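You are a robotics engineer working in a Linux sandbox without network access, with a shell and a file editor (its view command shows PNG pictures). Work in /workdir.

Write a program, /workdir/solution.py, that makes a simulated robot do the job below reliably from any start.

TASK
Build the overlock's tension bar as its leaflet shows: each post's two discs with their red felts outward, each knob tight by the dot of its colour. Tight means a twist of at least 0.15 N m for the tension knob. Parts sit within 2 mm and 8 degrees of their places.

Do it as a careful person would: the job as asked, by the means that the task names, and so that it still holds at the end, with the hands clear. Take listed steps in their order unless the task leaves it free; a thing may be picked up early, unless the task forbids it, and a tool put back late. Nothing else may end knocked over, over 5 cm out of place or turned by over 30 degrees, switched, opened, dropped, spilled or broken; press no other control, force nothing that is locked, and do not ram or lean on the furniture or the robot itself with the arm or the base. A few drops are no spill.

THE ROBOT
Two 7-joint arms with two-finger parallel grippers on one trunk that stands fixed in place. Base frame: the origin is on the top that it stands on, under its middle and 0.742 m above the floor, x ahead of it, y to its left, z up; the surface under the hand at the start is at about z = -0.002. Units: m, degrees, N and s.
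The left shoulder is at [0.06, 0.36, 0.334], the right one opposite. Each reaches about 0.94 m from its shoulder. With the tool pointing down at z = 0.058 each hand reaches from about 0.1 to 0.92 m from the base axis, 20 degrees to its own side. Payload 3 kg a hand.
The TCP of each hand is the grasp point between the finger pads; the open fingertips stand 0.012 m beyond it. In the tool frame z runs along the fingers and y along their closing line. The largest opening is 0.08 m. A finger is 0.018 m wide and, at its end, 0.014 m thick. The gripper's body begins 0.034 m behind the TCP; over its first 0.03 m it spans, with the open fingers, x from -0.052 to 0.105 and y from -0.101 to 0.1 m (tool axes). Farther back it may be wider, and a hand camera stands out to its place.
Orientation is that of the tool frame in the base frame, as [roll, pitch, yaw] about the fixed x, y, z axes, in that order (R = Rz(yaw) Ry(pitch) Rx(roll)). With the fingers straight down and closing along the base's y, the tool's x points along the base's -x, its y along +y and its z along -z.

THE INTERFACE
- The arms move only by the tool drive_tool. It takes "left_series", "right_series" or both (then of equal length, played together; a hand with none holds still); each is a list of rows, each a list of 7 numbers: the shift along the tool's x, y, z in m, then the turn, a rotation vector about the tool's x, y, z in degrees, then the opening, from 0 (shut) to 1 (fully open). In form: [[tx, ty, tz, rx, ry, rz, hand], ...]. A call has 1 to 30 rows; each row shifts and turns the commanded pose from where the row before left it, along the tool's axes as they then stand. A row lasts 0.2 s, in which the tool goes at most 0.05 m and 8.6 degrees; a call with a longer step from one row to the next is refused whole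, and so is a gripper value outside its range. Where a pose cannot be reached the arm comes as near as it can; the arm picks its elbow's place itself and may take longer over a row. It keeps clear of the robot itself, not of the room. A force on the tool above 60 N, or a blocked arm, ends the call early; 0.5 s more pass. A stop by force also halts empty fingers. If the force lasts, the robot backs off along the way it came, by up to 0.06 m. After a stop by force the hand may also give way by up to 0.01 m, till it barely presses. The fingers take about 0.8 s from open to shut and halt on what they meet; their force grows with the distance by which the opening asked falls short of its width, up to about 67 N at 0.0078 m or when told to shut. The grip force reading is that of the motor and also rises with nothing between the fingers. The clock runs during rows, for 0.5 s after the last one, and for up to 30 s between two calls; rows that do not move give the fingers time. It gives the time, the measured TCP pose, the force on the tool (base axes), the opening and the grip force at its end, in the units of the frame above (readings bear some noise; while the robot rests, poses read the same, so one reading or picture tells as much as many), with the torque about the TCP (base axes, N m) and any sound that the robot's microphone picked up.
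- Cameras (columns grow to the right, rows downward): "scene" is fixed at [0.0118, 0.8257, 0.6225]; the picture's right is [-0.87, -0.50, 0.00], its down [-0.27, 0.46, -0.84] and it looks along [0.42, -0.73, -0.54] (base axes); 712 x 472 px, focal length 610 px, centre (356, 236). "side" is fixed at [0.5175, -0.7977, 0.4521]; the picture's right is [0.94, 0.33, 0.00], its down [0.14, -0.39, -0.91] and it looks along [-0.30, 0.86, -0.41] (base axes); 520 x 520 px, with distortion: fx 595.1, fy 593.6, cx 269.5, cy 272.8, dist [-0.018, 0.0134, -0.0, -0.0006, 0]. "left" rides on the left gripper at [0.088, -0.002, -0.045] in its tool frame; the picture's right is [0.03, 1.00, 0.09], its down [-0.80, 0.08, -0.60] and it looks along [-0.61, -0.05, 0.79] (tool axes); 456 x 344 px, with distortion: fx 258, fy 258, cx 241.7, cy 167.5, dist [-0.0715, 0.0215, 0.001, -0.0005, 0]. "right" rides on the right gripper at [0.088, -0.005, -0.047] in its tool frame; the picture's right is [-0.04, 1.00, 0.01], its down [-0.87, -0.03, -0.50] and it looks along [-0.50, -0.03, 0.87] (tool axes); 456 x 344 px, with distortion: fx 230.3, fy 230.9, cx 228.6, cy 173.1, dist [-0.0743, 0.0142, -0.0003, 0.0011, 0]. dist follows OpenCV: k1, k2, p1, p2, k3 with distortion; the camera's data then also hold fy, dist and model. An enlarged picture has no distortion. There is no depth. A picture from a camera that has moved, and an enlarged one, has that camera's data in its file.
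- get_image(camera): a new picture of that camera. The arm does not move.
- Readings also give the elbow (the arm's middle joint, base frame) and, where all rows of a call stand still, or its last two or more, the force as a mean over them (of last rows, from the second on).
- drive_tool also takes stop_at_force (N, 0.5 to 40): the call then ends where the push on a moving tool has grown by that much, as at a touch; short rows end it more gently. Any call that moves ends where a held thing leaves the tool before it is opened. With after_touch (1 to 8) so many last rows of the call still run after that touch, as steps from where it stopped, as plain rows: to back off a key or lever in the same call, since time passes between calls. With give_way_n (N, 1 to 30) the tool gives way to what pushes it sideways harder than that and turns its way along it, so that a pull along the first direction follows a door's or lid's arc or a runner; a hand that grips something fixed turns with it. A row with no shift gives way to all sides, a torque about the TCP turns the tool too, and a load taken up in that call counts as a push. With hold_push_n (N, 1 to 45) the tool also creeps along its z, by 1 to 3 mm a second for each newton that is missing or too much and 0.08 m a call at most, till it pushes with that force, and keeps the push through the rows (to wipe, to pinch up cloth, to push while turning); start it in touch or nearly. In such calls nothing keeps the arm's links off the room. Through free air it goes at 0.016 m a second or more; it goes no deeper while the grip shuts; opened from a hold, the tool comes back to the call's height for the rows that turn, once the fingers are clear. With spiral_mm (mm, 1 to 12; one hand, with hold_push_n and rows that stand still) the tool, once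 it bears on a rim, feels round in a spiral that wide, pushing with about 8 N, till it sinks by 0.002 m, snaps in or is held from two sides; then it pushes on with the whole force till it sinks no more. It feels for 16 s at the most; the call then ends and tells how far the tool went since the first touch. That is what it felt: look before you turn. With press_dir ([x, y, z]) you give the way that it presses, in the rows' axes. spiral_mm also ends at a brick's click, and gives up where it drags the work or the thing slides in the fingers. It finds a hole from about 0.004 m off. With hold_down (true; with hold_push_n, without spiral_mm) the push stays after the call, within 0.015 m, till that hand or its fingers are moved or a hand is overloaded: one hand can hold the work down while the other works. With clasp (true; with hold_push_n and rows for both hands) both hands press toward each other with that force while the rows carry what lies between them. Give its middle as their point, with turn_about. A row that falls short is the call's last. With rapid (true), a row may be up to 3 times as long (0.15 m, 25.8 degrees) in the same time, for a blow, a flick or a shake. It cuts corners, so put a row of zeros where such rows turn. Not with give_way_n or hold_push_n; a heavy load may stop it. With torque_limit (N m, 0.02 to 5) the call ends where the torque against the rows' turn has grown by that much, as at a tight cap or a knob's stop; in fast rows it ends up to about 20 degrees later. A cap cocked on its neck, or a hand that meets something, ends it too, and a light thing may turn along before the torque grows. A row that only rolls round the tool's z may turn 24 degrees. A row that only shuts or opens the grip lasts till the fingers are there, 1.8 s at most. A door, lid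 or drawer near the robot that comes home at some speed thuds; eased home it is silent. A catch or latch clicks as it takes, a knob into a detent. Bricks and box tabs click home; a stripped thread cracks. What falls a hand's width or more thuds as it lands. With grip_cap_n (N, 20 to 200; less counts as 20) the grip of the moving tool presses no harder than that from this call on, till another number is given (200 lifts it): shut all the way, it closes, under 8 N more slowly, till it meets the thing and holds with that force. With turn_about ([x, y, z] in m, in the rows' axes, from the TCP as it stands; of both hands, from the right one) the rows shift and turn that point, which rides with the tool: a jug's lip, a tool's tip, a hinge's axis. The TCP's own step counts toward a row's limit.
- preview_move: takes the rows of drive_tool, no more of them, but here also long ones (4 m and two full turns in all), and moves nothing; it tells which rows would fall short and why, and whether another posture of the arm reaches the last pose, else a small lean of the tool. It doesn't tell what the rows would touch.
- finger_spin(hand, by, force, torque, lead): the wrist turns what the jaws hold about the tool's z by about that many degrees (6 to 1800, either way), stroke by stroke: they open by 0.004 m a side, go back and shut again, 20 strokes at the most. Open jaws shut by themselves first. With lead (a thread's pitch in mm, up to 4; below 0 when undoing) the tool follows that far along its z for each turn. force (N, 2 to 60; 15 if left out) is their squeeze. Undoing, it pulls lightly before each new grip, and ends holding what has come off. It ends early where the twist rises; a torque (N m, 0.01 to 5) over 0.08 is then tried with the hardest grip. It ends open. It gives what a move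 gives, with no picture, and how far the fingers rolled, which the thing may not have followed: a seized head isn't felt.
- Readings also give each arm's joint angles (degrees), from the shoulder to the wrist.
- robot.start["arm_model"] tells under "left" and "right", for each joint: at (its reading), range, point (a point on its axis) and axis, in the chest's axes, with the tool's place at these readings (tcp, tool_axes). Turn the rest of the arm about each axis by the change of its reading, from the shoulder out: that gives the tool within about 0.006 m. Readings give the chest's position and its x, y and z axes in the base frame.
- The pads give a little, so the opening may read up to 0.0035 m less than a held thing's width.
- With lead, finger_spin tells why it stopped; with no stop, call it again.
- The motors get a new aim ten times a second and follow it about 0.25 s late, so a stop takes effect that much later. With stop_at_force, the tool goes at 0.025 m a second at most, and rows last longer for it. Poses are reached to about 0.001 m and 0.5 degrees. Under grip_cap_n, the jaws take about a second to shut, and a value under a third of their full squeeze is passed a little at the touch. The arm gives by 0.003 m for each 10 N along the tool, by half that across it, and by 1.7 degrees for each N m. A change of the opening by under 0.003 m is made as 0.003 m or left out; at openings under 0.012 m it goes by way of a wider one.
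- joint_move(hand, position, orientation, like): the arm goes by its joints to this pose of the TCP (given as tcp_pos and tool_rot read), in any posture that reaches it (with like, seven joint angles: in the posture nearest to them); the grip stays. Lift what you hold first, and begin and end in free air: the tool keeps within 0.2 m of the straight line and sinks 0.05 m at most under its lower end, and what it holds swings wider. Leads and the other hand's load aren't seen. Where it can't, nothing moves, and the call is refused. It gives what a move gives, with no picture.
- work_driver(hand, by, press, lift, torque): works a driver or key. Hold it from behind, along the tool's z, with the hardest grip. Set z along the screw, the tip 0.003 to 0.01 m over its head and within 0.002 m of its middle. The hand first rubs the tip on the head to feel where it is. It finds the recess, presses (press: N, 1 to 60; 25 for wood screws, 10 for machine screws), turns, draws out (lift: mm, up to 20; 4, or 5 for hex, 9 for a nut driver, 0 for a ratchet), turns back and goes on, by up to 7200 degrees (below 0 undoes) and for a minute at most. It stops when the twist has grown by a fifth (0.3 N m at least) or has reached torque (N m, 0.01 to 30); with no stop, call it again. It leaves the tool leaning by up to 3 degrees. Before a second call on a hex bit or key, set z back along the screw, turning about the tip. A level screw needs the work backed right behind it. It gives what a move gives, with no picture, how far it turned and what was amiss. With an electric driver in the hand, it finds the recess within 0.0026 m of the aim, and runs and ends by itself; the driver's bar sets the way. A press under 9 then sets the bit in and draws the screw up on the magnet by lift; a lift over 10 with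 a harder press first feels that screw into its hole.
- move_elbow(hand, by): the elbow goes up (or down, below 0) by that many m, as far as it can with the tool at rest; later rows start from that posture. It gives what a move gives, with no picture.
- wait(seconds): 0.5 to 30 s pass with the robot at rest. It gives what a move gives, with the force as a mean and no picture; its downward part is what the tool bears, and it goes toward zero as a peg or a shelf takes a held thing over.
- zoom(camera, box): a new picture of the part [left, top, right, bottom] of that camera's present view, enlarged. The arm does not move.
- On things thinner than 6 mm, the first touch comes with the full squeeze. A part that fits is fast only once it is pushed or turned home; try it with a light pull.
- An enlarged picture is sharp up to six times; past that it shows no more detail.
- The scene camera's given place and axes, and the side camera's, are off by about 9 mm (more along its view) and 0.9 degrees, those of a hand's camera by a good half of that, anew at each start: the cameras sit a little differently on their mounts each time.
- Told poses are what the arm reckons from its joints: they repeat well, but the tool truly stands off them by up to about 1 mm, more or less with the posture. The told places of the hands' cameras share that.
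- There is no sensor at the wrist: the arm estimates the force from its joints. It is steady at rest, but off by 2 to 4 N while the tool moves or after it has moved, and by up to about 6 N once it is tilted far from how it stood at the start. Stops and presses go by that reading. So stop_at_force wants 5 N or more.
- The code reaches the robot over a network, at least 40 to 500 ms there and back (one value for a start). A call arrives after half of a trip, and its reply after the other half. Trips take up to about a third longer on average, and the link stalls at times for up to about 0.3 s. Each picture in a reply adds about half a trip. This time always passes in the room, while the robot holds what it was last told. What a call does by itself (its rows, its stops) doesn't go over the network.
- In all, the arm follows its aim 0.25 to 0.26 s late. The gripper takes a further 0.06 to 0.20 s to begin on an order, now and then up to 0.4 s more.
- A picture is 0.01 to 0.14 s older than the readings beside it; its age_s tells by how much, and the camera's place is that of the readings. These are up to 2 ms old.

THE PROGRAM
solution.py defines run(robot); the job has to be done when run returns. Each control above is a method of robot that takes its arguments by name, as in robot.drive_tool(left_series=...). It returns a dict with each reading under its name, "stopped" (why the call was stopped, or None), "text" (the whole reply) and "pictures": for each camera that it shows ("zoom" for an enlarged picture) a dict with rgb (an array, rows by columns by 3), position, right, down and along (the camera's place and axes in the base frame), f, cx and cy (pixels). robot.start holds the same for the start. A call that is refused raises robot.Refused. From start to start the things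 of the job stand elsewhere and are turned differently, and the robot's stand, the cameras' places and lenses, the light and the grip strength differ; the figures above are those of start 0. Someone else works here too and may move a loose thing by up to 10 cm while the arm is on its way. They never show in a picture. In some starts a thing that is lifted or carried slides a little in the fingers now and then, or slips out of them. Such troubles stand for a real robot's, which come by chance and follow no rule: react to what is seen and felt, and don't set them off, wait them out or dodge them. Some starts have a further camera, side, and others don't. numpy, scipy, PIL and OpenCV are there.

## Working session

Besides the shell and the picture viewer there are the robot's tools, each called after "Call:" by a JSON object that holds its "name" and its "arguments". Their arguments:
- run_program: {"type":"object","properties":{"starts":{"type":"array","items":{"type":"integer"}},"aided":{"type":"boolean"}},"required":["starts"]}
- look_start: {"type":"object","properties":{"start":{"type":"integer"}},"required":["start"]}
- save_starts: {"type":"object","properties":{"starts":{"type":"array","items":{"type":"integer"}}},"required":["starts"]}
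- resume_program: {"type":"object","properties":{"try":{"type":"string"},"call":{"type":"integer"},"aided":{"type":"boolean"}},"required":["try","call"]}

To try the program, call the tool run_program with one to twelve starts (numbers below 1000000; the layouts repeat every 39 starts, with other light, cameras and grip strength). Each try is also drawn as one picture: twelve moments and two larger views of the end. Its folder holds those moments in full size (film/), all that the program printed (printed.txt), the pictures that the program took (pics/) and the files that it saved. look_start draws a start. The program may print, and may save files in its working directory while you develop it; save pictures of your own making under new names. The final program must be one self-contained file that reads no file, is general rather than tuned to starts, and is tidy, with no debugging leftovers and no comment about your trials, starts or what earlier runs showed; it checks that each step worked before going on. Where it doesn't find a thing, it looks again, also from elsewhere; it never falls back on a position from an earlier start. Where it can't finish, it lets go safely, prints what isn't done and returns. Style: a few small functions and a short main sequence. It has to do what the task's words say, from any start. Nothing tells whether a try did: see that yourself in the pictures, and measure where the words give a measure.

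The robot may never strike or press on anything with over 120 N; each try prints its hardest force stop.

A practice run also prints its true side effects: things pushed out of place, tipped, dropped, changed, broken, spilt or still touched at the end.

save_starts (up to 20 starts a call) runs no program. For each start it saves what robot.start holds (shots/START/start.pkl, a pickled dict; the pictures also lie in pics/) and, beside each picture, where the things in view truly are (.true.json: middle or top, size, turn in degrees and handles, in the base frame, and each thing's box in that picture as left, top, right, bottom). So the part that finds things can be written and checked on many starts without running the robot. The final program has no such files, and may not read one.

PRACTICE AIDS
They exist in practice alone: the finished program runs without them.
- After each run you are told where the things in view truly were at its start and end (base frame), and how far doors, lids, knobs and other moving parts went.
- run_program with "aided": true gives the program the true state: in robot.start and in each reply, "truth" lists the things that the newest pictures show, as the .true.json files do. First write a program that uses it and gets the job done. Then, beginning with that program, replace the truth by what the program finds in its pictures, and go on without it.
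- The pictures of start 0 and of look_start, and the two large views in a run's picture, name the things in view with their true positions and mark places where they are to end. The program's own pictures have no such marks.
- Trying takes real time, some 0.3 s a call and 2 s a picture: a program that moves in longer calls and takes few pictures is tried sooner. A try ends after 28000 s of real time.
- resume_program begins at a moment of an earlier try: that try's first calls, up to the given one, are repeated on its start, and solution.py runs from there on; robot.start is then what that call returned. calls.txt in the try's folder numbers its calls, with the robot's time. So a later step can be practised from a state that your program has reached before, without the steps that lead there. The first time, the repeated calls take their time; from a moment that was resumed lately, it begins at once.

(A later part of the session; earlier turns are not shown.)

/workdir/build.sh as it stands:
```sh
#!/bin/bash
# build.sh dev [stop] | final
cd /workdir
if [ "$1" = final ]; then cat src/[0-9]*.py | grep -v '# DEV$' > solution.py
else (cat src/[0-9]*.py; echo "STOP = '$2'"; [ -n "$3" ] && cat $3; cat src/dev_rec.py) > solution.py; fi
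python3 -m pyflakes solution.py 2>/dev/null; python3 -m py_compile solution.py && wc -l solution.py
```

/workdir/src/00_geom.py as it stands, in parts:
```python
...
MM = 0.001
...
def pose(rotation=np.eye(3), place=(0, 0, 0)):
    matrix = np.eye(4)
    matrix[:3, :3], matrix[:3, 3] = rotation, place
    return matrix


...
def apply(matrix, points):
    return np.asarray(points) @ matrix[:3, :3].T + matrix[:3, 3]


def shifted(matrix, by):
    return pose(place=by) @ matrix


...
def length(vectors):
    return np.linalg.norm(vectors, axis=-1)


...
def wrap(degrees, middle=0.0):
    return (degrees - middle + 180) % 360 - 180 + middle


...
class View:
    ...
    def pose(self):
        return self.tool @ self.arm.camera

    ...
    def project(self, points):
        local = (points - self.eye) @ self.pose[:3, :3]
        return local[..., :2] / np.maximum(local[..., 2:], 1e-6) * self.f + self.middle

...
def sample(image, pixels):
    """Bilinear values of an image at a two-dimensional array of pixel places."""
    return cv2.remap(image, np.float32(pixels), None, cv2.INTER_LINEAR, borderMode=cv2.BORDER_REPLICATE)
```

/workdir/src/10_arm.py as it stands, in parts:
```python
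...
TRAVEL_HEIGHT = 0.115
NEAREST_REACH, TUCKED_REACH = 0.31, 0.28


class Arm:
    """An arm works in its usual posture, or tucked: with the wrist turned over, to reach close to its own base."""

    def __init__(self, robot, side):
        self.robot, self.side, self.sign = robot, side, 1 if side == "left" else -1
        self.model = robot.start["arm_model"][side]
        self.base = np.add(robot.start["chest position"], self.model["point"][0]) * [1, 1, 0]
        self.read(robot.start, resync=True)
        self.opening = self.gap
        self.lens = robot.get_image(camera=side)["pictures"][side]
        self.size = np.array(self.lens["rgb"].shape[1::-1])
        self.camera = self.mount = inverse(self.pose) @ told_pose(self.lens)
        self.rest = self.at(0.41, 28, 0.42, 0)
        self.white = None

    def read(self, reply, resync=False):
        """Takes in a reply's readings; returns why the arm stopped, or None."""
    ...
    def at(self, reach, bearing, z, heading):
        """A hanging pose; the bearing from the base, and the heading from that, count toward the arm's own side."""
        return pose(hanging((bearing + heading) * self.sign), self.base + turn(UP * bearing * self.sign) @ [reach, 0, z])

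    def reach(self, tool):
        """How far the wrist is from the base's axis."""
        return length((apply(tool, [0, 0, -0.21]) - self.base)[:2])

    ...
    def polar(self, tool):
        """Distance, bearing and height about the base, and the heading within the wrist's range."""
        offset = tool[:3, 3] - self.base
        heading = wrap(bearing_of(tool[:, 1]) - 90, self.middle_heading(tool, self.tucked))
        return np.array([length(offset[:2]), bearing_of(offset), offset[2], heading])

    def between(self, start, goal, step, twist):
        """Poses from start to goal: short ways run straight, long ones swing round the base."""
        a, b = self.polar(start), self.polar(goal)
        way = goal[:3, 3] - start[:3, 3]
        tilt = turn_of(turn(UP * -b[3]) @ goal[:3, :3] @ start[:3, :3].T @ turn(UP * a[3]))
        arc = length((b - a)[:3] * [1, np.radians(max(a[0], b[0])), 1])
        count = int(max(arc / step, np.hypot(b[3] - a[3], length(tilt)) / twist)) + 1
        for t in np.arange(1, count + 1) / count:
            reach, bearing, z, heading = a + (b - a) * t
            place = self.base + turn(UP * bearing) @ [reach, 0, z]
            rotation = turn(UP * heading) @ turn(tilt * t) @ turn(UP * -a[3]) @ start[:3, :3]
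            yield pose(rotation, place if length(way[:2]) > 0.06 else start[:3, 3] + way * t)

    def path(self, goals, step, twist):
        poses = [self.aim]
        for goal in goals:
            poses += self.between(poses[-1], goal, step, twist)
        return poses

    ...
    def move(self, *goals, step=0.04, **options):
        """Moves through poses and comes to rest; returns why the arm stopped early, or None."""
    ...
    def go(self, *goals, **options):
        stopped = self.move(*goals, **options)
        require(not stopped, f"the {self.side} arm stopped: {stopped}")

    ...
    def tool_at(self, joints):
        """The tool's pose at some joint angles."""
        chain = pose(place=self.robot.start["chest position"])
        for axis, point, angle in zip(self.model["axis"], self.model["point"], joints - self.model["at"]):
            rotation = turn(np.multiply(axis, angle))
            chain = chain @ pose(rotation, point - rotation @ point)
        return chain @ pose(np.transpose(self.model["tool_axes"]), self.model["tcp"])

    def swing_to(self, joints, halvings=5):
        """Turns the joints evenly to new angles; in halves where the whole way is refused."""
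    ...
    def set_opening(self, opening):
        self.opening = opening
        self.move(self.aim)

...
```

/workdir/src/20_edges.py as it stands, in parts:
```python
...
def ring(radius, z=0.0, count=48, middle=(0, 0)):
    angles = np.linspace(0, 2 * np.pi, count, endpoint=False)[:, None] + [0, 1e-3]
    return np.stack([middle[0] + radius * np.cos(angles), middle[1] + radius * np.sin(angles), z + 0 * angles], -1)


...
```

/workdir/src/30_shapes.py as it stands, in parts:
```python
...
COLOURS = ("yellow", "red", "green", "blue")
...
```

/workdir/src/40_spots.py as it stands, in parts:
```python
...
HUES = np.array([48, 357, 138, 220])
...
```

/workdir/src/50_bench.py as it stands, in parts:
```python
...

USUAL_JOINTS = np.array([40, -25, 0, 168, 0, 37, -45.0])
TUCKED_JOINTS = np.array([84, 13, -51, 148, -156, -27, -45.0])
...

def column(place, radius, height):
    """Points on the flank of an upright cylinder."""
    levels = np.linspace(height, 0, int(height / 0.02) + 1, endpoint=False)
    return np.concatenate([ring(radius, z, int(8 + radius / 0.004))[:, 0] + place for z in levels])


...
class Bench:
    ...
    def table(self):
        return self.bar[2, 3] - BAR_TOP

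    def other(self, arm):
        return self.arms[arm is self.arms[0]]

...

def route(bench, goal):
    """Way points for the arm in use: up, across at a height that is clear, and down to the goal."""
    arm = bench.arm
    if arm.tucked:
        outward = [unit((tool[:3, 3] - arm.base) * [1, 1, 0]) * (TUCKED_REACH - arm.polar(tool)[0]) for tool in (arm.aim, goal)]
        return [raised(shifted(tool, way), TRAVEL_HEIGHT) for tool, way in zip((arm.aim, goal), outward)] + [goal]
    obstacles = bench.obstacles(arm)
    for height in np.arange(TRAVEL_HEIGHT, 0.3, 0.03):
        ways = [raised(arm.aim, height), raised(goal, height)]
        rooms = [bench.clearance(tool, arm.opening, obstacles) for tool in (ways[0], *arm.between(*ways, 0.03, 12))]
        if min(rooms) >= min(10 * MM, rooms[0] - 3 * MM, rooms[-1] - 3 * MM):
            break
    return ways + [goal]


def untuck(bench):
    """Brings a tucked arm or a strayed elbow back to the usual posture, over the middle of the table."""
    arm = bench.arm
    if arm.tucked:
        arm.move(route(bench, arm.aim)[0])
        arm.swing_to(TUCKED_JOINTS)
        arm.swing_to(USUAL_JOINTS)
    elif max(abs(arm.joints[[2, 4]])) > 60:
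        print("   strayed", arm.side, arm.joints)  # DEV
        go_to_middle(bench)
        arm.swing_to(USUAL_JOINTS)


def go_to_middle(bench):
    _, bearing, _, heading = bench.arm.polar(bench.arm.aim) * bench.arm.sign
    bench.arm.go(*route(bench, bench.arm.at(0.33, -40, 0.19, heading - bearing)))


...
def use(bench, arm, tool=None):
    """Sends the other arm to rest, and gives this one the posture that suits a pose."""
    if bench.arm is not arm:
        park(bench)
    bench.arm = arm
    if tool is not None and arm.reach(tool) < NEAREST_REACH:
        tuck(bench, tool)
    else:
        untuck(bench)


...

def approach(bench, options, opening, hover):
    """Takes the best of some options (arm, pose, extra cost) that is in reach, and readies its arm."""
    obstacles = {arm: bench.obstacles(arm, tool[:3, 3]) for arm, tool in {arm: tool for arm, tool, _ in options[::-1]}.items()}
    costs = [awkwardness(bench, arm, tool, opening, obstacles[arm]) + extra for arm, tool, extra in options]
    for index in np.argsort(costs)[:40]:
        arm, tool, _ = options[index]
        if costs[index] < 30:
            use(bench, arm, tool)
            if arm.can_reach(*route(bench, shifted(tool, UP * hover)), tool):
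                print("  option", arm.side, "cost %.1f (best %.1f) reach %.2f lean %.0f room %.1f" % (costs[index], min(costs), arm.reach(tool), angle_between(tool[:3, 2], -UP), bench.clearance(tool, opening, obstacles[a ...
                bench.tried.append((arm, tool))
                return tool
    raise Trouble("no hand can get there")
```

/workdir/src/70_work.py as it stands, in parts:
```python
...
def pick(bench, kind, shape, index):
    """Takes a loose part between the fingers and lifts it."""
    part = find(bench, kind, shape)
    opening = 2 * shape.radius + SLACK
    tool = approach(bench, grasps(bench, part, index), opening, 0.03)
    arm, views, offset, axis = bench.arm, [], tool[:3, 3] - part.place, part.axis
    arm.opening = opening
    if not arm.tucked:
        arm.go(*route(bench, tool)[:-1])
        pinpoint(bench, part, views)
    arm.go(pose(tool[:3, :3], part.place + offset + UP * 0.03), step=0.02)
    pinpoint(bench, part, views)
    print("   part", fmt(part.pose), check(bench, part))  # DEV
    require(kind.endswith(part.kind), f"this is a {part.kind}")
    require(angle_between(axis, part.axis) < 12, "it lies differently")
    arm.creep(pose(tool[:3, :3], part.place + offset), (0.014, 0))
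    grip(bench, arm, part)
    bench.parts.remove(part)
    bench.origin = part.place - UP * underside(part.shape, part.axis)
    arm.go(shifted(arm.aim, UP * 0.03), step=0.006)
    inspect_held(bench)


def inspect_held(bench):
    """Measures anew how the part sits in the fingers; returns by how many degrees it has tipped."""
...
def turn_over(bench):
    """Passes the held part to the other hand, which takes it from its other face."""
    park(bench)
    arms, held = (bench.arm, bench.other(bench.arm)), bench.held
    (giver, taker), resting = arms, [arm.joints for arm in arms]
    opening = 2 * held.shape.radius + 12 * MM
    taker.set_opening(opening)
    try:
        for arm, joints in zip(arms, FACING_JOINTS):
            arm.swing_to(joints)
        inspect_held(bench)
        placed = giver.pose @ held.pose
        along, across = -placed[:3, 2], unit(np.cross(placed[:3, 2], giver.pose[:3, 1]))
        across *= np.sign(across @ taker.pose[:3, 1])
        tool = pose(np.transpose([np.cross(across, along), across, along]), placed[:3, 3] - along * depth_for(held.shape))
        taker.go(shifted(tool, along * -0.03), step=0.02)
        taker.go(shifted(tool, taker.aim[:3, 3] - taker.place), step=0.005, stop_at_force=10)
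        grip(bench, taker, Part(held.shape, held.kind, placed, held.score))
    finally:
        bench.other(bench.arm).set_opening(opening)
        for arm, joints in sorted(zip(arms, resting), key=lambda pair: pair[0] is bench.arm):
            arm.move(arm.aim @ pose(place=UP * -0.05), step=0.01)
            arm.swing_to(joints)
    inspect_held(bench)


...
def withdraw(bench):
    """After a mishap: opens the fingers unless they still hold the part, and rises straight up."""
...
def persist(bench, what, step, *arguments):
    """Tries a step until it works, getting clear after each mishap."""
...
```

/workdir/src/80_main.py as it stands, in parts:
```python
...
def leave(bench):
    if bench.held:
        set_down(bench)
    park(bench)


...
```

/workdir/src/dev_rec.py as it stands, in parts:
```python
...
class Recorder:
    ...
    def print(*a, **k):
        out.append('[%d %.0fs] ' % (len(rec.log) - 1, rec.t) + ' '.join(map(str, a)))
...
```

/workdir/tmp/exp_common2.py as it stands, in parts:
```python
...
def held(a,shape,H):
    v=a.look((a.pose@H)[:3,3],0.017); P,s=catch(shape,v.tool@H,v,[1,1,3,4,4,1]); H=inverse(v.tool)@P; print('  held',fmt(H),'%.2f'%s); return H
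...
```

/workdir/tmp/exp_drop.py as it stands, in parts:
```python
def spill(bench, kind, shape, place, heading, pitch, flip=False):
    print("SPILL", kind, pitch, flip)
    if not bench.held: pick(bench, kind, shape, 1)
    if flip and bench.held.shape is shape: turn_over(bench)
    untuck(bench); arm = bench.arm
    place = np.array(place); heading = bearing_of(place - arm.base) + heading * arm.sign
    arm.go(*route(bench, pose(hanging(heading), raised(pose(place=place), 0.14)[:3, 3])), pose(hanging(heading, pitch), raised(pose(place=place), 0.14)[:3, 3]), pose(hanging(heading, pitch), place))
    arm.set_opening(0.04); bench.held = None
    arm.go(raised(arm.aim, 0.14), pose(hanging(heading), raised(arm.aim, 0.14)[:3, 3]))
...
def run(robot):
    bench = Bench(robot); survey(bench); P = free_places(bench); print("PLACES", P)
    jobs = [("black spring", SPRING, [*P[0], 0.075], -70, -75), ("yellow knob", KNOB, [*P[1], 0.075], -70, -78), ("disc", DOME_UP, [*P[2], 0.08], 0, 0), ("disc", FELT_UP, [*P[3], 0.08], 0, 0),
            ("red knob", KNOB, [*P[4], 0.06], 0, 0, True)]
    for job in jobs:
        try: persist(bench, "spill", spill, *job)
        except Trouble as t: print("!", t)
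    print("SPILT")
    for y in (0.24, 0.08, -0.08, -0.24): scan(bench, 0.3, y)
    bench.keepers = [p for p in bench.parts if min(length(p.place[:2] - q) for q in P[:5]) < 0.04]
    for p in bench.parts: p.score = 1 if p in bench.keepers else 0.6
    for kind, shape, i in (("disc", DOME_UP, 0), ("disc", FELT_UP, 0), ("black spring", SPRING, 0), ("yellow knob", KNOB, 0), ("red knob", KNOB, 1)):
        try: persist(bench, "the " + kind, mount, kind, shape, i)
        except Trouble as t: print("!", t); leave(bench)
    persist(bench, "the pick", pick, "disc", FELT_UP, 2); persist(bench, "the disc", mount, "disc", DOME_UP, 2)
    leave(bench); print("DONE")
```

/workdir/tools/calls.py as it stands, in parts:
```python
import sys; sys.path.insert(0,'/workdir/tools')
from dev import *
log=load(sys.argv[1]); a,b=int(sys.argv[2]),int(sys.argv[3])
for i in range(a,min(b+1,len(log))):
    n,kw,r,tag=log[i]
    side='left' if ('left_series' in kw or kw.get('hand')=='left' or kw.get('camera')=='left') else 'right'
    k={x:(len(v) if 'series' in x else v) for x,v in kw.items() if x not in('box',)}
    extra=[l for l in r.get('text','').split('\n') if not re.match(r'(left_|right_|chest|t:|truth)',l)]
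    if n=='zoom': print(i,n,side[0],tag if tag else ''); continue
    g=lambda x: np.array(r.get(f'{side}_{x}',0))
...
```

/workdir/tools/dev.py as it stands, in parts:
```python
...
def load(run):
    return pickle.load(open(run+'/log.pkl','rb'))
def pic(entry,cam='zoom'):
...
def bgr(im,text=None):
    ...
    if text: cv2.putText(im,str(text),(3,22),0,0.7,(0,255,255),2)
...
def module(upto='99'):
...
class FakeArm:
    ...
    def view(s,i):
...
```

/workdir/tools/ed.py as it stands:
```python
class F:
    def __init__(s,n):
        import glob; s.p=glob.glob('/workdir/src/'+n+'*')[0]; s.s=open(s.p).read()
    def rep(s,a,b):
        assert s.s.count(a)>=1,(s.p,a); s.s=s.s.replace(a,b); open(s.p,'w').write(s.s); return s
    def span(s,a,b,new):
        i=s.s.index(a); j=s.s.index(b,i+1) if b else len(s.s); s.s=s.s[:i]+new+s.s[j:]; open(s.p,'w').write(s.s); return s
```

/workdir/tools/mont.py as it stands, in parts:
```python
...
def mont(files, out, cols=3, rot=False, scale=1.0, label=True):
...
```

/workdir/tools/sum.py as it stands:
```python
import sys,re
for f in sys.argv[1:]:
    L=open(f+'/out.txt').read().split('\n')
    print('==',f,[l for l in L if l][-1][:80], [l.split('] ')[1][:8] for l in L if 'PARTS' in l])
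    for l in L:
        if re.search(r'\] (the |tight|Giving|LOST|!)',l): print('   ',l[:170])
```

```bash
cd /workdir && python3 tools/sum.py runs/029*; for s in 9 6; do grep "SPILL\|spill\|SPILT\|Trace" runs/029_start$s/out.txt | cut -c1-150 | head -14; done
```

```text
== runs/029_start6 CRASH <run_path>.Trouble: the disc failed again and again []
    [164 274s] ! spill failed again and again
    [212 412s] ! spill failed again and again
    [260 524s] ! spill failed again and again
    [420 915s] ! spill failed again and again
    [459 976s] the disc: row 1 steps farther than a row can; nothing moved
    [466 989s] the disc: it had to be stood upright first
    [481 1005s] the disc: it is no longer where it was
    [602 1158s] the red knob: it is no longer where it was
    [934 1470s] the red knob: no red knob is to be seen
    [1020 1603s] the red knob: the right arm stopped: stopped in row 17 (left hand): the force on the tool passed its limit at 69 N (the readings are from after the stop) (ha
    [1032 1632s] the red knob: the right arm stopped: stopped in row 17 (left hand): the force on the tool passed its limit at 73 N (the readings are from after the stop) (ha
    [1044 1661s] the red knob: the right arm stopped: stopped in row 17 (left hand): the force on the tool passed its limit at 69 N (the readings are from after the stop) (ha
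    [1056 1690s] the red knob: the right arm stopped: stopped in row 17 (left hand): the force on the tool passed its limit at 68 N (the readings are from after the stop) (ha
    [1068 1719s] the red knob: the right arm stopped: stopped in row 17 (left hand): the force on the tool passed its limit at 67 N (the readings are from after the stop) (ha
    [1080 1748s] the red knob: the right arm stopped: stopped in row 17 (right hand): the force on the tool passed its limit at 71 N (the readings are from after the stop) (h
    [1092 1777s] the red knob: the right arm stopped: stopped in row 17 (right hand): the force on the tool passed its limit at 75 N (the readings are from after the stop) (h
    [1104 1806s] the red knob: the right arm stopped: stopped in row 17 (right hand): the force on the tool passed its limit at 74 N (the readings are from after the stop) (h
    [1116 1835s] the red knob: the right arm stopped: stopped in row 17 (left hand): the force on the tool passed its limit at 71 N (the readings are from after the stop) (ha
    [1128 1864s] the red knob: the right arm stopped: stopped in row 17 (left hand): the force on the tool passed its limit at 68 N (the readings are from after the stop) (ha
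    [1129 1865s] ! the red knob failed again and again
    [1157 1928s] the disc: the right arm stopped: stopped in row 17 (left hand): the force on the tool passed its limit at 66 N (the readings are from after the stop) (hand o
    [1169 1958s] the disc: the right arm stopped: stopped in row 17 (right hand): the force on the tool passed its limit at 73 N (the readings are from after the stop) (hand 
    [1181 1987s] the disc: the right arm stopped: stopped in row 18 (right hand): the force on the tool passed its limit at 78 N (the readings are from after the stop) (hand 
    [1193 2016s] the disc: the right arm stopped: stopped in row 17 (left hand): the force on the tool passed its limit at 71 N (the readings are from after the stop) (hand o
    [1205 2046s] the disc: the right arm stopped: stopped in row 18 (left hand): the force on the tool passed its limit at 68 N (the readings are from after the stop) (hand o
    [1217 2075s] the disc: the right arm stopped: stopped in row 17 (right hand): the force on the tool passed its limit at 71 N (the readings are from after the stop) (hand 
    [1229 2105s] the disc: the right arm stopped: stopped in row 17 (right hand): the force on the tool passed its limit at 76 N (the readings are from after the stop) (hand 
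    [1241 2136s] the disc: the right arm stopped: stopped in row 17 (left hand): the force on the tool passed its limit at 72 N (the readings are from after the stop) (hand o
    [1253 2165s] the disc: the right arm stopped: stopped in row 17 (left hand): the force on the tool passed its limit at 66 N (the readings are from after the stop) (hand o
    [1265 2195s] the disc: the right arm stopped: stopped in row 18 (left hand): the force on the tool passed its limit at 71 N (the readings are from after the stop) (hand o
    [1277 2224s] the disc: the right arm stopped: stopped in row 17 (right hand): the force on the tool passed its limit at 72 N (the readings are from after the stop) (hand 
    [1289 2253s] the disc: the right arm stopped: stopped in row 17 (right hand): the force on the tool passed its limit at 70 N (the readings are from after the stop) (hand 
== runs/029_start9 CRASH <run_path>.Trouble: the disc failed again and again []
    [171 255s] ! spill failed again and again
    [219 383s] ! spill failed again and again
    [440 839s] ! spill failed again and again
    [485 893s] the disc: row 1 steps farther than a row can; nothing moved
    [492 906s] the disc: it had to be stood upright first
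    [530 958s] the disc: it does not go over the post
    [571 998s] the disc: it does not go over the post
    [605 1031s] the black spring: it is no longer where it was
    [856 1295s] the red knob: the left arm stopped: stopped in row 17 (left hand): the force on the tool passed its limit at 60 N (the readings are from after the stop) (hand
    [868 1322s] the red knob: the left arm stopped: stopped in row 17 (left hand): the force on the tool passed its limit at 68 N (the readings are from after the stop) (hand
    [880 1347s] the red knob: the left arm stopped: out of reach
    [892 1372s] the red knob: the left arm stopped: out of reach
    [904 1398s] the red knob: the left arm stopped: out of reach
    [916 1423s] the red knob: the left arm stopped: out of reach
    [928 1448s] the red knob: the left arm stopped: out of reach
    [940 1473s] the red knob: the left arm stopped: out of reach
    [952 1501s] the red knob: the left arm stopped: stopped in row 17 (left hand): the force on the tool passed its limit at 77 N (the readings are from after the stop) (hand
    [964 1526s] the red knob: the left arm stopped: out of reach
    [976 1550s] the red knob: the left arm stopped: out of reach
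    [988 1575s] the red knob: the left arm stopped: out of reach
    [989 1576s] ! the red knob failed again and again
    [1019 1648s] the disc: the left arm stopped: stopped in row 17 (left hand): the force on the tool passed its limit at 73 N (the readings are from after the stop) (hand on
    [1031 1675s] the disc: the left arm stopped: stopped in row 18 (left hand): the force on the tool passed its limit at 71 N (the readings are from after the stop) (hand on
    [1043 1702s] the disc: the left arm stopped: stopped in row 17 (left hand): the force on the tool passed its limit at 71 N (the readings are from after the stop) (hand on
    [1055 1730s] the disc: the left arm stopped: stopped in row 17 (left hand): the force on the tool passed its limit at 79 N (the readings are from after the stop) (hand on
    [1067 1758s] the disc: the left arm stopped: stopped in row 17 (left hand): the force on the tool passed its limit at 72 N (the readings are from after the stop) (hand on
    [1079 1785s] the disc: the left arm stopped: stopped in row 17 (left hand): the force on the tool passed its limit at 78 N (the readings are from after the stop) (hand on
    [1091 1812s] the disc: the left arm stopped: stopped in row 17 (left hand): the force on the tool passed its limit at 78 N (the readings are from after the stop) (hand on
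    [1103 1840s] the disc: the left arm stopped: stopped in row 17 (left hand): the force on the tool passed its limit at 78 N (the readings are from after the stop) (hand on
    [1115 1867s] the disc: the left arm stopped: stopped in row 17 (left hand): the force on the tool passed its limit at 79 N (the readings are from after the stop) (hand on
    [1127 1894s] the disc: the left arm stopped: stopped in row 17 (left hand): the force on the tool passed its limit at 71 N (the readings are from after the stop) (hand on
    [1139 1921s] the disc: the left arm stopped: stopped in row 17 (left hand): the force on the tool passed its limit at 67 N (the readings are from after the stop) (hand on
    [1151 1948s] the disc: the left arm stopped: stopped in row 18 (left hand): the force on the tool passed its limit at 77 N (the readings are from after the stop) (hand on
[114 87s] SPILL black spring -75 False
[126 114s] spill: the left arm stopped: stopped in row 21 (left hand): the force on the tool passed its limit at 90 N (the readings are from after the
[127 116s] SPILL black spring -75 False
[130 127s] spill: the left arm stopped: stopped in row 24 (left hand): the force on the tool passed its limit at 74 N (the readings are from after the
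[131 129s] SPILL black spring -75 False
[134 140s] spill: the left arm stopped: stopped in row 24 (left hand): the force on the tool passed its limit at 82 N (the readings are from after the
[135 142s] SPILL black spring -75 False
[138 152s] spill: the left arm stopped: stopped in row 24 (left hand): the force on the tool passed its limit at 62 N (the readings are from after the
[139 154s] SPILL black spring -75 False
[142 165s] spill: the left arm stopped: stopped in row 24 (left hand): the force on the tool passed its limit at 111 N (the readings are from after th
[143 167s] SPILL black spring -75 False
[146 178s] spill: the left arm stopped: stopped in row 24 (left hand): the force on the tool passed its limit at 142 N (the readings are from after th
[147 179s] SPILL black spring -75 False
[150 190s] spill: the left arm stopped: stopped in row 24 (left hand): the force on the tool passed its limit at 79 N (the readings are from after the
[106 111s] SPILL black spring -75 False
[119 142s] spill: the left arm stopped: stopped in row 25 (left hand): the force on the tool passed its limit at 135 N (the readings are from after th
[120 144s] SPILL black spring -75 False
[123 154s] spill: the left arm stopped: stopped in row 21 (left hand): the force on the tool passed its limit at 147 N (the readings are from after th
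[124 156s] SPILL black spring -75 False
[127 166s] spill: the left arm stopped: stopped in row 21 (left hand): the force on the tool passed its limit at 60 N (the readings are from after the
[128 168s] SPILL black spring -75 False
[131 178s] spill: the left arm stopped: stopped in row 21 (left hand): the force on the tool passed its limit at 137 N (the readings are from after th
[132 179s] SPILL black spring -75 False
[135 189s] spill: the left arm stopped: stopped in row 21 (left hand): the force on the tool passed its limit at 144 N (the readings are from after th
[136 191s] SPILL black spring -75 False
[139 201s] spill: the left arm stopped: stopped in row 21 (left hand): the force on the tool passed its limit at 143 N (the readings are from after th
[140 203s] SPILL black spring -75 False
[143 213s] spill: the left arm stopped: stopped in row 21 (left hand): the force on the tool passed its limit at 123 N (the readings are from after th
```

```bash
cd /workdir && cat > tools/sum.py <<'EOF'
import sys,re,collections
for f in sys.argv[1:]:
    L=open(f+'/out.txt').read().split('\n')
    print('==',f,[l for l in L if l][-1][:80], [l.split('] ')[1][:8] for l in L if 'PARTS' in l])
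    C=collections.OrderedDict()
    for l in L:
        if re.search(r'\] (the |tight|Giving|LOST|!|getting|spill)',l): C.setdefault(re.sub(r'\d+','#',l.split('] ',1)[1])[:125],[]).append(l.split()[0][1:])
    for k,v in C.items(): print('   ',','.join(v[:3]),'x%d'%len(v) if len(v)>3 else '',k)
EOF
grep -h "passed its limit" runs/029*/out.txt | grep -v "stop:" | sed 's/.*after the stop)//' | cut -c1-70 | sort | uniq -c; python3 tools/calls.py runs/029_start6 1013 1020 j | cut -c1-60,230-460; grep -n "SPILL red" -A14 runs/029_start6/out.txt | grep -v creep | cut -c1-170 | head -24
```

```text
     61  (hand on the other arm); the commanded pose is now the measured one
     48 ; the commanded pose is now the measured one
1013 joint_move {'hand': 'right', 'position': [0.3768385684873.0, -90.0]} p [376.7 -38.4 376.8] r [  90.6   42.5 -179.4] F [-2.1  1.4 -2.9] g 38.4 0.0 J [ 23.7 -22.9   0.3 158.  107.1  73.3 -90. ] stops so far: 36, the hardest at 181 N 
1014 zoom l 
1015 drive_tool {'right_series': 23} p [394.6  23.  383.7] ro far: 37, the hardest at 181 N stopped in row 17 (left hand): the force on the tool passed its limit at 69 N (the readings are from after the stop) (hand on the other arm); the commanded pose is now the measured one 
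1016 drive_tool {'right_series': 2} p [394.   21.9 383.4] r  far: 37, the hardest at 181 N 
1017 drive_tool {'right_series': 7} p [426.3  44.2 415.7] r  far: 37, the hardest at 181 N 
1018 joint_move {'hand': 'right', 'position': [0.4217322072374.7, -6.8]} p [ 421.5 -553.7  419.5] r [179.7  -0.1 151.9] F [-0.2  0.8 -0.9] g 38.4 0.0 J [-46.2 -28.   15.  132.8   7.6  74.6  -6.8] stops so far: 37, the hardest at 181 N 
1019 drive_tool {'left_series': 7} p [369.  108.9 363.5] r [-120.0] stops so far: 37, the hardest at 181 N 
1020 joint_move {'hand': 'left', 'position': [0.421837914252 75.9, -10.3]} p [421.4 550.  422.3] r [ 179.9   -0.2 -152.2] F [0.6 0.7 3.8] g 23.900000000000002 47.9 J [-53.6 -29.5  21.4 132.4  10.6  75.8  -9.5] stops so far: 37, the hardest at 181 N 
191:[265 536s] SPILL red knob 0 True
192-[267 540s]   option right cost 1.9 (best 1.9) reach 0.32 lean 0 room 19.1 [ 0.3152 11.0022  0.0207  0.    ]
193-[269 545s]    seen red knob [ 369.51 -298.83   11.44] ax [-0.  -0.2] 0.94
194-[271 547s]    seen red knob [ 368.78 -298.59   12.43] ax [-0.2  0. ] 0.96
195-[271 547s]    part [ 369.13 -298.67   12.09] ax [-0.1 -0.2] TRUE tension knob 0 [0.1 0.3 0.1]
198-[274 553s]    gap 25.7 [ -3.7  16.7   1.8 163.  -53.3   0.7  51.4]
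199-[276 555s]    held [-0.05  0.15 10.34] ax [ 0.1 -0.2] 0.96 on bar [-107.09  216.64   24.72] ax [0.  0.2]
200-[281 568s]    held [ 0.    0.16 10.33] ax [ 0.4 -0.2] 0.93 on bar [-120.    -53.07  360.08] ax [ 1.3 88.5]
201-[282 574s]    stop: stopped in row 17 (left hand): the force on the tool passed its limit at 72 N (the readings are from after the stop) (hand on the other arm); the 
202-[287 586s] spill: the left arm stopped: stopped in row 17 (left hand): the force on the tool passed its limit at 72 N (the readings are from after the stop) (hand on 
203:[288 588s] SPILL red knob 0 True
204-[293 598s]    held [-0.01  0.16 10.33] ax [ 0.4 -0.1] 0.93 on bar [-119.63  -53.93  360.53] ax [ 1.3 88.5]
205-[294 604s]    stop: stopped in row 17 (left hand): the force on the tool passed its limit at 77 N (the readings are from after the stop) (hand on the other arm); the 
206-[299 616s] spill: the left arm stopped: stopped in row 17 (left hand): the force on the tool passed its limit at 77 N (the readings are from after the stop) (hand on 
207:[300 618s] SPILL red knob 0 True
208-[305 628s]    held [-0.02  0.16 10.33] ax [ 0.4 -0.1] 0.93 on bar [-120.32  -54.02  360.02] ax [ 1.3 88.5]
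209-[306 633s]    stop: stopped in row 17 (left hand): the force on the tool passed its limit at 76 N (the readings are from after the stop) (hand on the other arm); the 
210-[311 646s] spill: the left arm stopped: stopped in row 17 (left hand): the force on the tool passed its limit at 76 N (the readings are from after the stop) (hand on 
211:[312 647s] SPILL red knob 0 True
212-[317 657s]    held [-0.04  0.16 10.35] ax [ 0.4 -0.1] 0.93 on bar [-120.07  -53.56  360.25] ax [ 1.4 88.4]
213-[318 663s]    stop: stopped in row 17 (left hand): the force on the tool passed its limit at 69 N (the readings are from after the stop) (hand on the other arm); the 
214-[323 676s] spill: the left arm stopped: stopped in row 17 (left hand): the force on the tool passed its limit at 69 N (the readings are from after the stop) (hand on 
215:[324 677s] SPILL red knob 0 True
216-[329 687s]    held [-0.05  0.16 10.34] ax [0.4 0. ] 0.93 on bar [-119.95  -53.66  360.06] ax [ 1.3 88.4]
```

```bash
cd /workdir && for s in 6 9; do echo == $s; awk '/SPILT/{exit} /spot/ && (/TRUE none/ || /bonk/)' runs/029_start$s/out.txt | cut -c1-130|head -8; awk '/SPILT/{f=1} f&&/MOUNT red/{exit} f&&/MOUNT/{m=1} f && !/creep|settle|bar \[/ && (m || /TRUE none/ || !/ (0|180) \[/)' runs/029_start$s/out.txt | cut -c1-135 | head -$((s==6?32:24)); done
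```

```text
== 6
[95 103s]     spot blue knob knob [ 325.57 -268.87   10.33] ax [-2.   0.5] 0.93 TRUE none
[420 915s] SPILT
[447 946s]     spot blue knob knob [ 325.45 -268.89   10.43] ax [-1.7  0.5] 0.94 TRUE none
[448 946s] MOUNT disc 0 dome
[458 972s]    stop: out of reach [376.9 -44.7 376.6] [ 10.5 -41.8  36.3 164.8 163.8  44.7  -7.1]
[459 976s] the disc: row 1 steps farther than a row can; nothing moved
[460 977s] MOUNT disc 0 dome
[461 977s]   option right cost 10.0 (best 10.0) reach 0.32 lean 0 room 19.9 [ 0.3193 10.6581  0.0301  0.    ]
[466 989s] the disc: it had to be stood upright first
[468 992s] MOUNT disc 0 dome
[470 996s]   option left cost 1.2 (best 1.2) reach 0.32 lean 0 room 14.2 [  0.3212  -3.5993   0.0166 -60.    ]
[472 1000s]    seen disc [384.07 346.23  16.25] ax [-4.1 -3.4] 0.44
[475 1005s]     spot disc felt [379.14 297.33  14.25] ax [-0.4  0. ] 0.97 TRUE tension disc 180 [ 0.1 -0.7  0.2]
[476 1005s]     spot disc felt [455.87 226.77  13.91] ax [-0.4  0.3] 0.94 TRUE tension disc 180 [-0.1 -1.2 -0.1]
[477 1005s]     spot disc felt [357.57 195.36  14.49] ax [-0.   0.6] 0.95 TRUE tension disc 180 [-0.4 -0.6  0.5]
[478 1005s]     spot disc felt [478.15 330.11  13.81] ax [-0.6 -0.1] 0.94 TRUE tension disc 180 [ 1.2 -0.9 -0.2]
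[479 1005s]     spot disc dome [390.22 348.43  13.08] ax [-0.6 -0.6] 0.92 TRUE tension disc 0 [ 1.2 -0.6 -0.9]
[480 1005s]     spot disc dome [467.46 278.03  12.84] ax [-0.6  0.3] 0.87 TRUE tension disc 0 [ 0.5 -1.  -1.2]
[481 1005s]     spot disc dome [368.67 246.44  14.27] ax [-1.  0.] 0.91 TRUE tension disc 0 [-0.3 -0.6  0.3]
[481 1005s] the disc: it is no longer where it was
[483 1011s] MOUNT disc 0 dome
[484 1011s]   option left cost 0.8 (best 0.8) reach 0.33 lean 0 room 16.5 [  0.329  -20.1756   0.0178 -60.    ]
[486 1015s]    seen disc [369.01 246.71  14.31] ax [-0.4  0.1] 0.90
[488 1018s]    seen disc [369.12 246.8   14.15] ax [-0.2  0.2] 0.88
[488 1018s]    part [369.15 246.58  13.99] ax [-0.4  0.4] TRUE tension disc 0 [ 0.2 -0.4 -0. ]
[491 1024s]    gap 25.7 [ 20.3  17.3   0.8 164.7   3.8  -1.8 -42.6]
[494 1026s]   option left cost 5.3 (best 5.3) reach 0.53 lean 1 room 1.0 [  0.5292 -56.603    0.0302 -88.8442]
[506 1042s]    down [ 0.23 -0.38  0.47]
[509 1045s]    on post disc [-0.43  0.02 10.03] ax [ 0.1 -0.3] 0.82
[509 1045s] MOUNT disc 0 felt
[510 1045s]   option left cost 0.8 (best 0.8) reach 0.33 lean 0 room 16.4 [  0.3253 -11.0899   0.0177 -60.    ]
[512 1049s]    seen disc [379.41 297.77  14.39] ax [-0.2  0.1] 0.97
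[514 1052s]    seen disc [379.62 297.65  14.  ] ax [-0.1  0.2] 0.97
== 9
[101 82s]     spot blue knob knob [ 441.96 -232.94    9.67] ax [ 0.5 -0.1] 0.93 TRUE none
[113 87s]     spot yellow knob knob [ 484.78 -316.43    2.75] ax [ 1.  84.1] 0.70 TRUE none
[440 839s] SPILT
[468 866s]     spot blue knob knob [ 442.04 -233.05    9.81] ax [0.4 0. ] 0.93 TRUE none
[474 866s] MOUNT disc 0 dome
[485 893s] the disc: row 1 steps farther than a row can; nothing moved
[486 894s] MOUNT disc 0 dome
[487 894s]   option right cost 6.0 (best 6.0) reach 0.47 lean 30 room 8.7 [  0.3987   8.1693   0.0298 135.    ]
[492 906s] the disc: it had to be stood upright first
[494 910s] MOUNT disc 0 dome
[498 926s]    tucked left [  36.7   12.9  -50.1  147.8 -156.1  -27.2  -64.5]
[499 926s]   option left cost 4.3 (best 4.3) reach 0.31 lean 0 room 12.1 [   0.3091    5.6875    0.0174 -210.    ]
[501 928s]    seen disc [366.67 390.67  12.74] ax [0.1 0.2] 0.88
[501 928s]    part [366.62 390.69  12.69] ax [0.2 0.2] TRUE tension disc 0 [-0.4 -0.3 -0.3]
[504 932s]    gap 25.5 [   9.    28.1  -24.8  143.  -134.1  -15.7  -87.8]
[514 944s]   option left cost 4.0 (best 4.0) reach 0.33 lean 1 room 1.7 [   0.3225  -67.4088    0.0306 -115.8254]
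[528 956s]    stop: stopped in row 3 (left hand): the force on the tool changed by as much as was asked; the commanded pose now lies on
[530 958s]    stop: stopped in row 2 (left hand): the force on the tool changed by as much as was asked; the commanded pose now lies on
[530 958s]    down [ 0.25 -0.45 29.54]
[530 958s] the disc: it does not go over the post
[531 960s] MOUNT disc 0 dome
[532 960s]   option left cost 6.1 (best 6.1) reach 0.33 lean 1 room 1.4 [  0.3233 -67.346    0.0299 -70.8772]
[544 971s]    down [ 0.06 -0.08  0.41]
[547 974s]    on post disc [0.2  1.03 9.95] ax [-0.  -0.2] 0.81
[547 974s] MOUNT disc 0 felt
[548 974s]   option left cost 2.2 (best 2.2) reach 0.32 lean 0 room 18.4 [  0.3188  -3.6552   0.0163 -30.    ]
```

```bash
cd /workdir && python3 - <<'EOF'
import sys; sys.path.insert(0,'tools')
from ed import F
f=F('10')
f.rep('''NEAREST_REACH, TUCKED_REACH = 0.31, 0.28
''','''NEAREST_REACH, TUCKED_REACH = 0.31, 0.28
REST_JOINTS = np.array([-28, -27, 0, 133, 0, 74, 0.0])
USUAL_JOINTS = np.array([40, -25, 0, 168, 0, 37, -45.0])
TUCKED_JOINTS = np.array([84, 13, -51, 148, -156, -27, -45.0])
FACING_JOINTS = np.array([[24, -23, 0, 158, 107, 73, roll] for roll in (0.0, -90.0)])
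''')
f.rep("self.rest = self.at(0.41, 28, 0.42, 0)","self.rest = self.tool_at(REST_JOINTS)")
f.rep('''        """Poses from start to goal: short ways run straight, long ones swing round the base."""
        a, b = self.polar(start), self.polar(goal)
''','''        """Poses from start to goal: short ways run straight, long ones swing round the base."""
        a, b = self.polar(start), self.polar(goal)
        if max(start[2, 2], goal[2, 2]) > -0.5:
            a[3] = b[3] = 0
''')
f.rep('''"""Poses from start to goal: short ways run straight, long ones swing round the base."""''','''"""Poses from start to goal: long ways swing round the base, and a hanging hand turns within the wrist's range."""''')
f=F('50')
f.span('USUAL_JOINTS =','def column','')
f.rep('''def route(bench, goal):
    """Way points for the arm in use: up, across at a height that is clear, and down to the goal."""
    arm = bench.arm
''','''def route(bench, arm, goal):
    """Way points: up, across at a height that is clear, and down to the goal."""
''')
f.span('def untuck','def approach','''def go_to_middle(bench, arm):
    _, bearing, _, heading = arm.polar(arm.aim) * arm.sign
    arm.go(*route(bench, arm, arm.at(0.33, -40, 0.19, heading - bearing)))


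def untuck(bench, arm):
    """Brings a tucked arm or a strayed elbow back to the usual posture, over the middle of the table."""
    if arm.tucked:
        arm.move(route(bench, arm, arm.aim)[0])
        arm.swing_to(TUCKED_JOINTS)
        arm.swing_to(USUAL_JOINTS)
    elif max(abs(arm.joints[[2, 4]])) > 60:
        print("   strayed", arm.side, arm.joints)  # DEV
        go_to_middle(bench, arm)
        arm.swing_to(USUAL_JOINTS)


def tuck(bench, arm, tool):
    """Tucks an arm, and swings it round by its joints till it faces a pose."""
    if arm.tucked:
        arm.move(route(bench, arm, arm.aim)[0])
    else:
        go_to_middle(bench, arm)
        arm.swing_to(TUCKED_JOINTS)
    _, bearing, _, heading = (arm.polar(tool) - arm.polar(arm.tool_at(TUCKED_JOINTS))) * arm.sign
    arm.swing_to(TUCKED_JOINTS + [-bearing, 0, 0, 0, 0, 0, np.clip(heading - bearing, -160, 160)])
    print("   tucked", arm.side, arm.joints)  # DEV


def park(bench, arm):
    if length(arm.place - arm.rest[:3, 3]) > 0.02:
        untuck(bench, arm)
        arm.go(*route(bench, arm, arm.rest))


def use(bench, arm, tool=None):
    """Sends the other arm to rest, and gives this one the posture that suits a pose."""
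    park(bench, bench.other(arm))
    bench.arm = arm
    if tool is not None and arm.reach(tool) < NEAREST_REACH:
        tuck(bench, arm, tool)
    else:
        untuck(bench, arm)


''')
f.rep("route(bench, shifted","route(bench, arm, shifted")
F('60').rep("route(bench, ","route(bench, arm, ")
f=F('70')
f.rep("route(bench, ","route(bench, arm, ").rep("bench.arm.go(*route(bench, arm,","bench.arm.go(*route(bench, bench.arm,").rep("untuck(bench)","untuck(bench, bench.arm)")
f.span('''    park(bench)
    arms, held''','        inspect_held(bench)','''    giver, taker, held = bench.arm, bench.other(bench.arm), bench.held
    opening = 2 * held.shape.radius + 12 * MM
    use(bench, giver)
    go_to_middle(bench, giver)
    taker.set_opening(opening)
    try:
        for arm, joints in zip((giver, taker), FACING_JOINTS):
            arm.swing_to(joints)
''')
f.rep("sorted(zip(arms, resting), key=lambda pair: pair[0] is bench.arm):","((bench.other(bench.arm), REST_JOINTS), (bench.arm, USUAL_JOINTS)):")
f.rep("taker.go(shifted(tool, along * -0.03), step=0.02)","taker.go(shifted(tool, along * -0.035), step=0.01)")
F('80').rep("    park(bench)\n","    use(bench, bench.arm)\n    park(bench, bench.arm)\n")
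s=open('tmp/exp_drop.py').read()
s=s.replace("untuck(bench); arm = bench.arm","arm = bench.arm; untuck(bench, arm)").replace("route(bench, ","route(bench, arm, ").replace("0.14","0.19").replace("0.075]","0.19]").replace('persist(bench, "spill", spill, *job)','spill(bench, *job)').replace('print("!", t)\n','print("!", t); withdraw(bench); leave(bench)\n')
open('tmp/exp_drop.py','w').write(s)
EOF
cat > tmp/yel.py <<'EOF'
import sys; sys.path.insert(0,'tools')
from dev import *
sol=module('70'); from sol import *
num=lambda s:[float(x) for x in re.findall(r'-?\d+\.\d*(?:e-?\d+)?',s)]
R={}
for run in sorted(glob.glob('runs/028*')+glob.glob('runs/025*')):
    log=load(run); kept=pickle.load(open(run+'/kept.pkl','rb')); arms={}
    for s in kept:
        arms[s]=FakeArm(log,s); arms[s].camera,arms[s].white=kept[s]
    for l in open(run+'/out.txt'):
        m=re.match(r'\[(\d+) \d+s\]\s+(spot|seen) (\w+) knob',l)
        if not m: continue
        n=num(l.split('knob',1)[1]); true=n[5]>0.8
        i=int(m[1]); arm=arms[log[i][1]['camera']]; v=arm.view(i); P=pose(place=np.array(n[:3])/1000)
        points = apply(P, np.stack([ring(10.5, z)[:, 0] for z in (8, 0)]) * MM)
        c = (sample(v.logs, v.project(points)).reshape(-1, 3) - arm.white)@ np.exp(2j * np.pi * np.arange(3) / 3)
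        k=np.argsort(abs(c))[int(len(c)*0.8)]
        R.setdefault((m[3],true),[]).append((abs(c[k]),np.angle(c[k],deg=True)))
for k in sorted(R): a=np.array(R[k]); print(k,len(a),np.percentile(a[:,0],[0,5,50,95,100]).round(2),np.percentile(a[:,1],[0,50,100]).round())
ims=[bgr(cv2.resize(pic(load(r)[i])['rgb'],(400,300)),i) for r,i in (('runs/029_start6',472),('runs/029_start9',113),('runs/029_start6',281),('runs/029_start6',1154))if load(r)[i][0]=='zoom']
mont(ims,'tmp/a.png',4)
EOF
python3 tmp/yel.py
```

```text
('blue', False) 5 [0.11 0.11 0.12 0.13 0.13] [-140. -134. -132.]
('blue', True) 34 [0.44 0.46 0.83 0.92 0.94] [-149. -144. -134.]
('green', True) 37 [0.27 0.41 0.59 0.68 0.7 ] [120. 144. 152.]
('red', False) 8 [0.44 0.54 0.8  0.97 0.97] [-3. -0. 36.]
('red', True) 35 [0.61 0.69 0.94 1.17 1.19] [-11.  -0.  12.]
('yellow', False) 130 [0.08 0.09 0.38 0.45 0.9 ] [22. 36. 51.]
('yellow', True) 35 [0.74 0.87 1.16 1.38 1.63] [47. 52. 56.]
```

View /workdir/tmp/a.png

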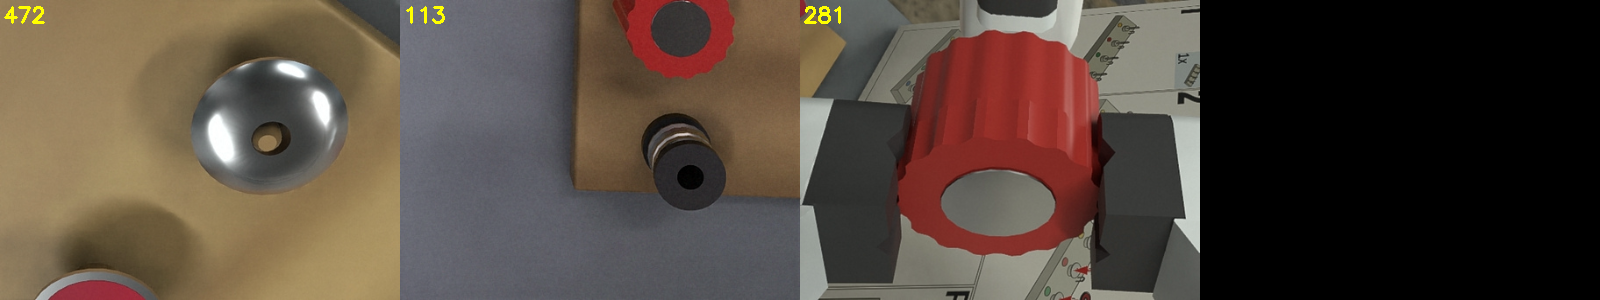

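```bash
cd /workdir && python3 - <<'EOF'
import sys; sys.path.insert(0,'tools')
from ed import F
f=F('40')
f.rep("HUES = np.array([48, 357, 138, 220])","HUES, LEAST_CHROMA = np.array([50, 358, 140, 218]), (0.6, 0.4, 0.2, 0.3)")
f.span('def likeness','def find_bar','''def chroma(colours):
    """Hue and saturation of log colours, as complex numbers."""
    return colours @ np.exp(2j * np.pi * np.arange(3) / 3)


def likeness(colour):
    """How strongly a log colour, taken against white, shows each of the four paints (0 to 1)."""
    return np.exp(-(wrap(np.angle(chroma(colour), deg=True) - HUES) / 30) ** 2) * min(abs(chroma(colour)) / 0.35, 1)


''')
f.span('    paints = np.mean([like','def tilted','''    vivid = colours[np.argsort(abs(chroma(colours)))[len(colours) * 4 // 5]]
    paint = likeness(vivid).argmax()
    return f"{COLOURS[paint]} knob" if likeness(vivid)[paint] > 0.3 and abs(chroma(vivid)) > LEAST_CHROMA[paint] else None


''')
EOF
./build.sh dev x tmp/exp_drop.py
```

```text
1393 solution.py
```

Call:
{"name": "run_program", "arguments": {"starts": [9], "aided": true}}

```text
start 9: the program ran to its end; ended at 501 s after 389 calls; force stops 1, the hardest at 70 N; side effects: tb knob0 is still touched; picture: runs/030_start9/film.png
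truly, at the start (base frame, m): tension bar middle [0.266, 0.019, 0.024], turned -26.0 degrees; tension disc middle [0.292, 0.362, 0.013], turned 102.0 degrees; tension disc middle [0.382, 0.367, 0.013], turned -67.0 degrees; needle spring middle [0.493, -0.298, 0.01], turned -23.0 degrees; tension disc middle [0.385, 0.316, 0.013], turned 107.0 degrees; tension disc middle [0.296, 0.31, 0.013], turned -61.0 degrees; needle spring middle [0.35, -0.19, 0.01], turned 29.0 degrees; tension disc middle [0.299, 0.257, 0.013], turned -80.0 degrees; tension disc middle [0.389, 0.264, 0.013], turned 107.0 degrees; looper spring middle [0.407, -0.17, 0.01], turned 35.0 degrees; tension disc middle [0.392, 0.212, 0.013], turned 93.0 degrees; tension disc middle [0.303, 0.206, 0.013], turned -99.0 degrees; looper spring middle [0.333, -0.259, 0.01], turned 165.0 degrees; tension knob middle [0.449, -0.17, 0.011], turned -34.0 degrees; tension knob middle [0.452, -0.304, 0.011], turned 145.0 degrees; tension knob middle [0.479, -0.221, 0.011], turned -42.0 degrees
truly, at the end (base frame, m): tension bar middle [0.266, 0.019, 0.024], turned -26.0 degrees; tension disc middle [0.184, 0.062, 0.026], turned 58.0 degrees; tension disc middle [0.184, 0.062, 0.03], turned -152.0 degrees; needle spring middle [0.493, -0.298, 0.01], turned -23.0 degrees; tension disc middle [0.25, -0.22, -0.004], turned 68.0 degrees; tension disc middle [0.24, 0.15, -0.004], turned -112.0 degrees; needle spring middle [0.183, 0.063, 0.04], turned -55.0 degrees; tension disc middle [0.3, 0.258, 0.013], turned -79.0 degrees; tension disc middle [0.389, 0.264, 0.013], turned 107.0 degrees; looper spring middle [0.407, -0.17, 0.01], turned 35.0 degrees; tension disc middle [0.393, 0.213, 0.013], turned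 93.0 degrees; tension disc middle [0.303, 0.207, 0.013], turned -98.0 degrees; looper spring middle [0.333, -0.259, 0.01], turned 165.0 degrees; tension knob middle [0.505, -0.067, 0.111], turned -75.0 degrees; tension knob middle [0.452, -0.304, 0.011], turned 100.0 degrees; tension knob middle [0.479, -0.221, 0.011], turned -42.0 degrees
real 429 s CRASH <run_path>.Trouble: no hand can get there
```

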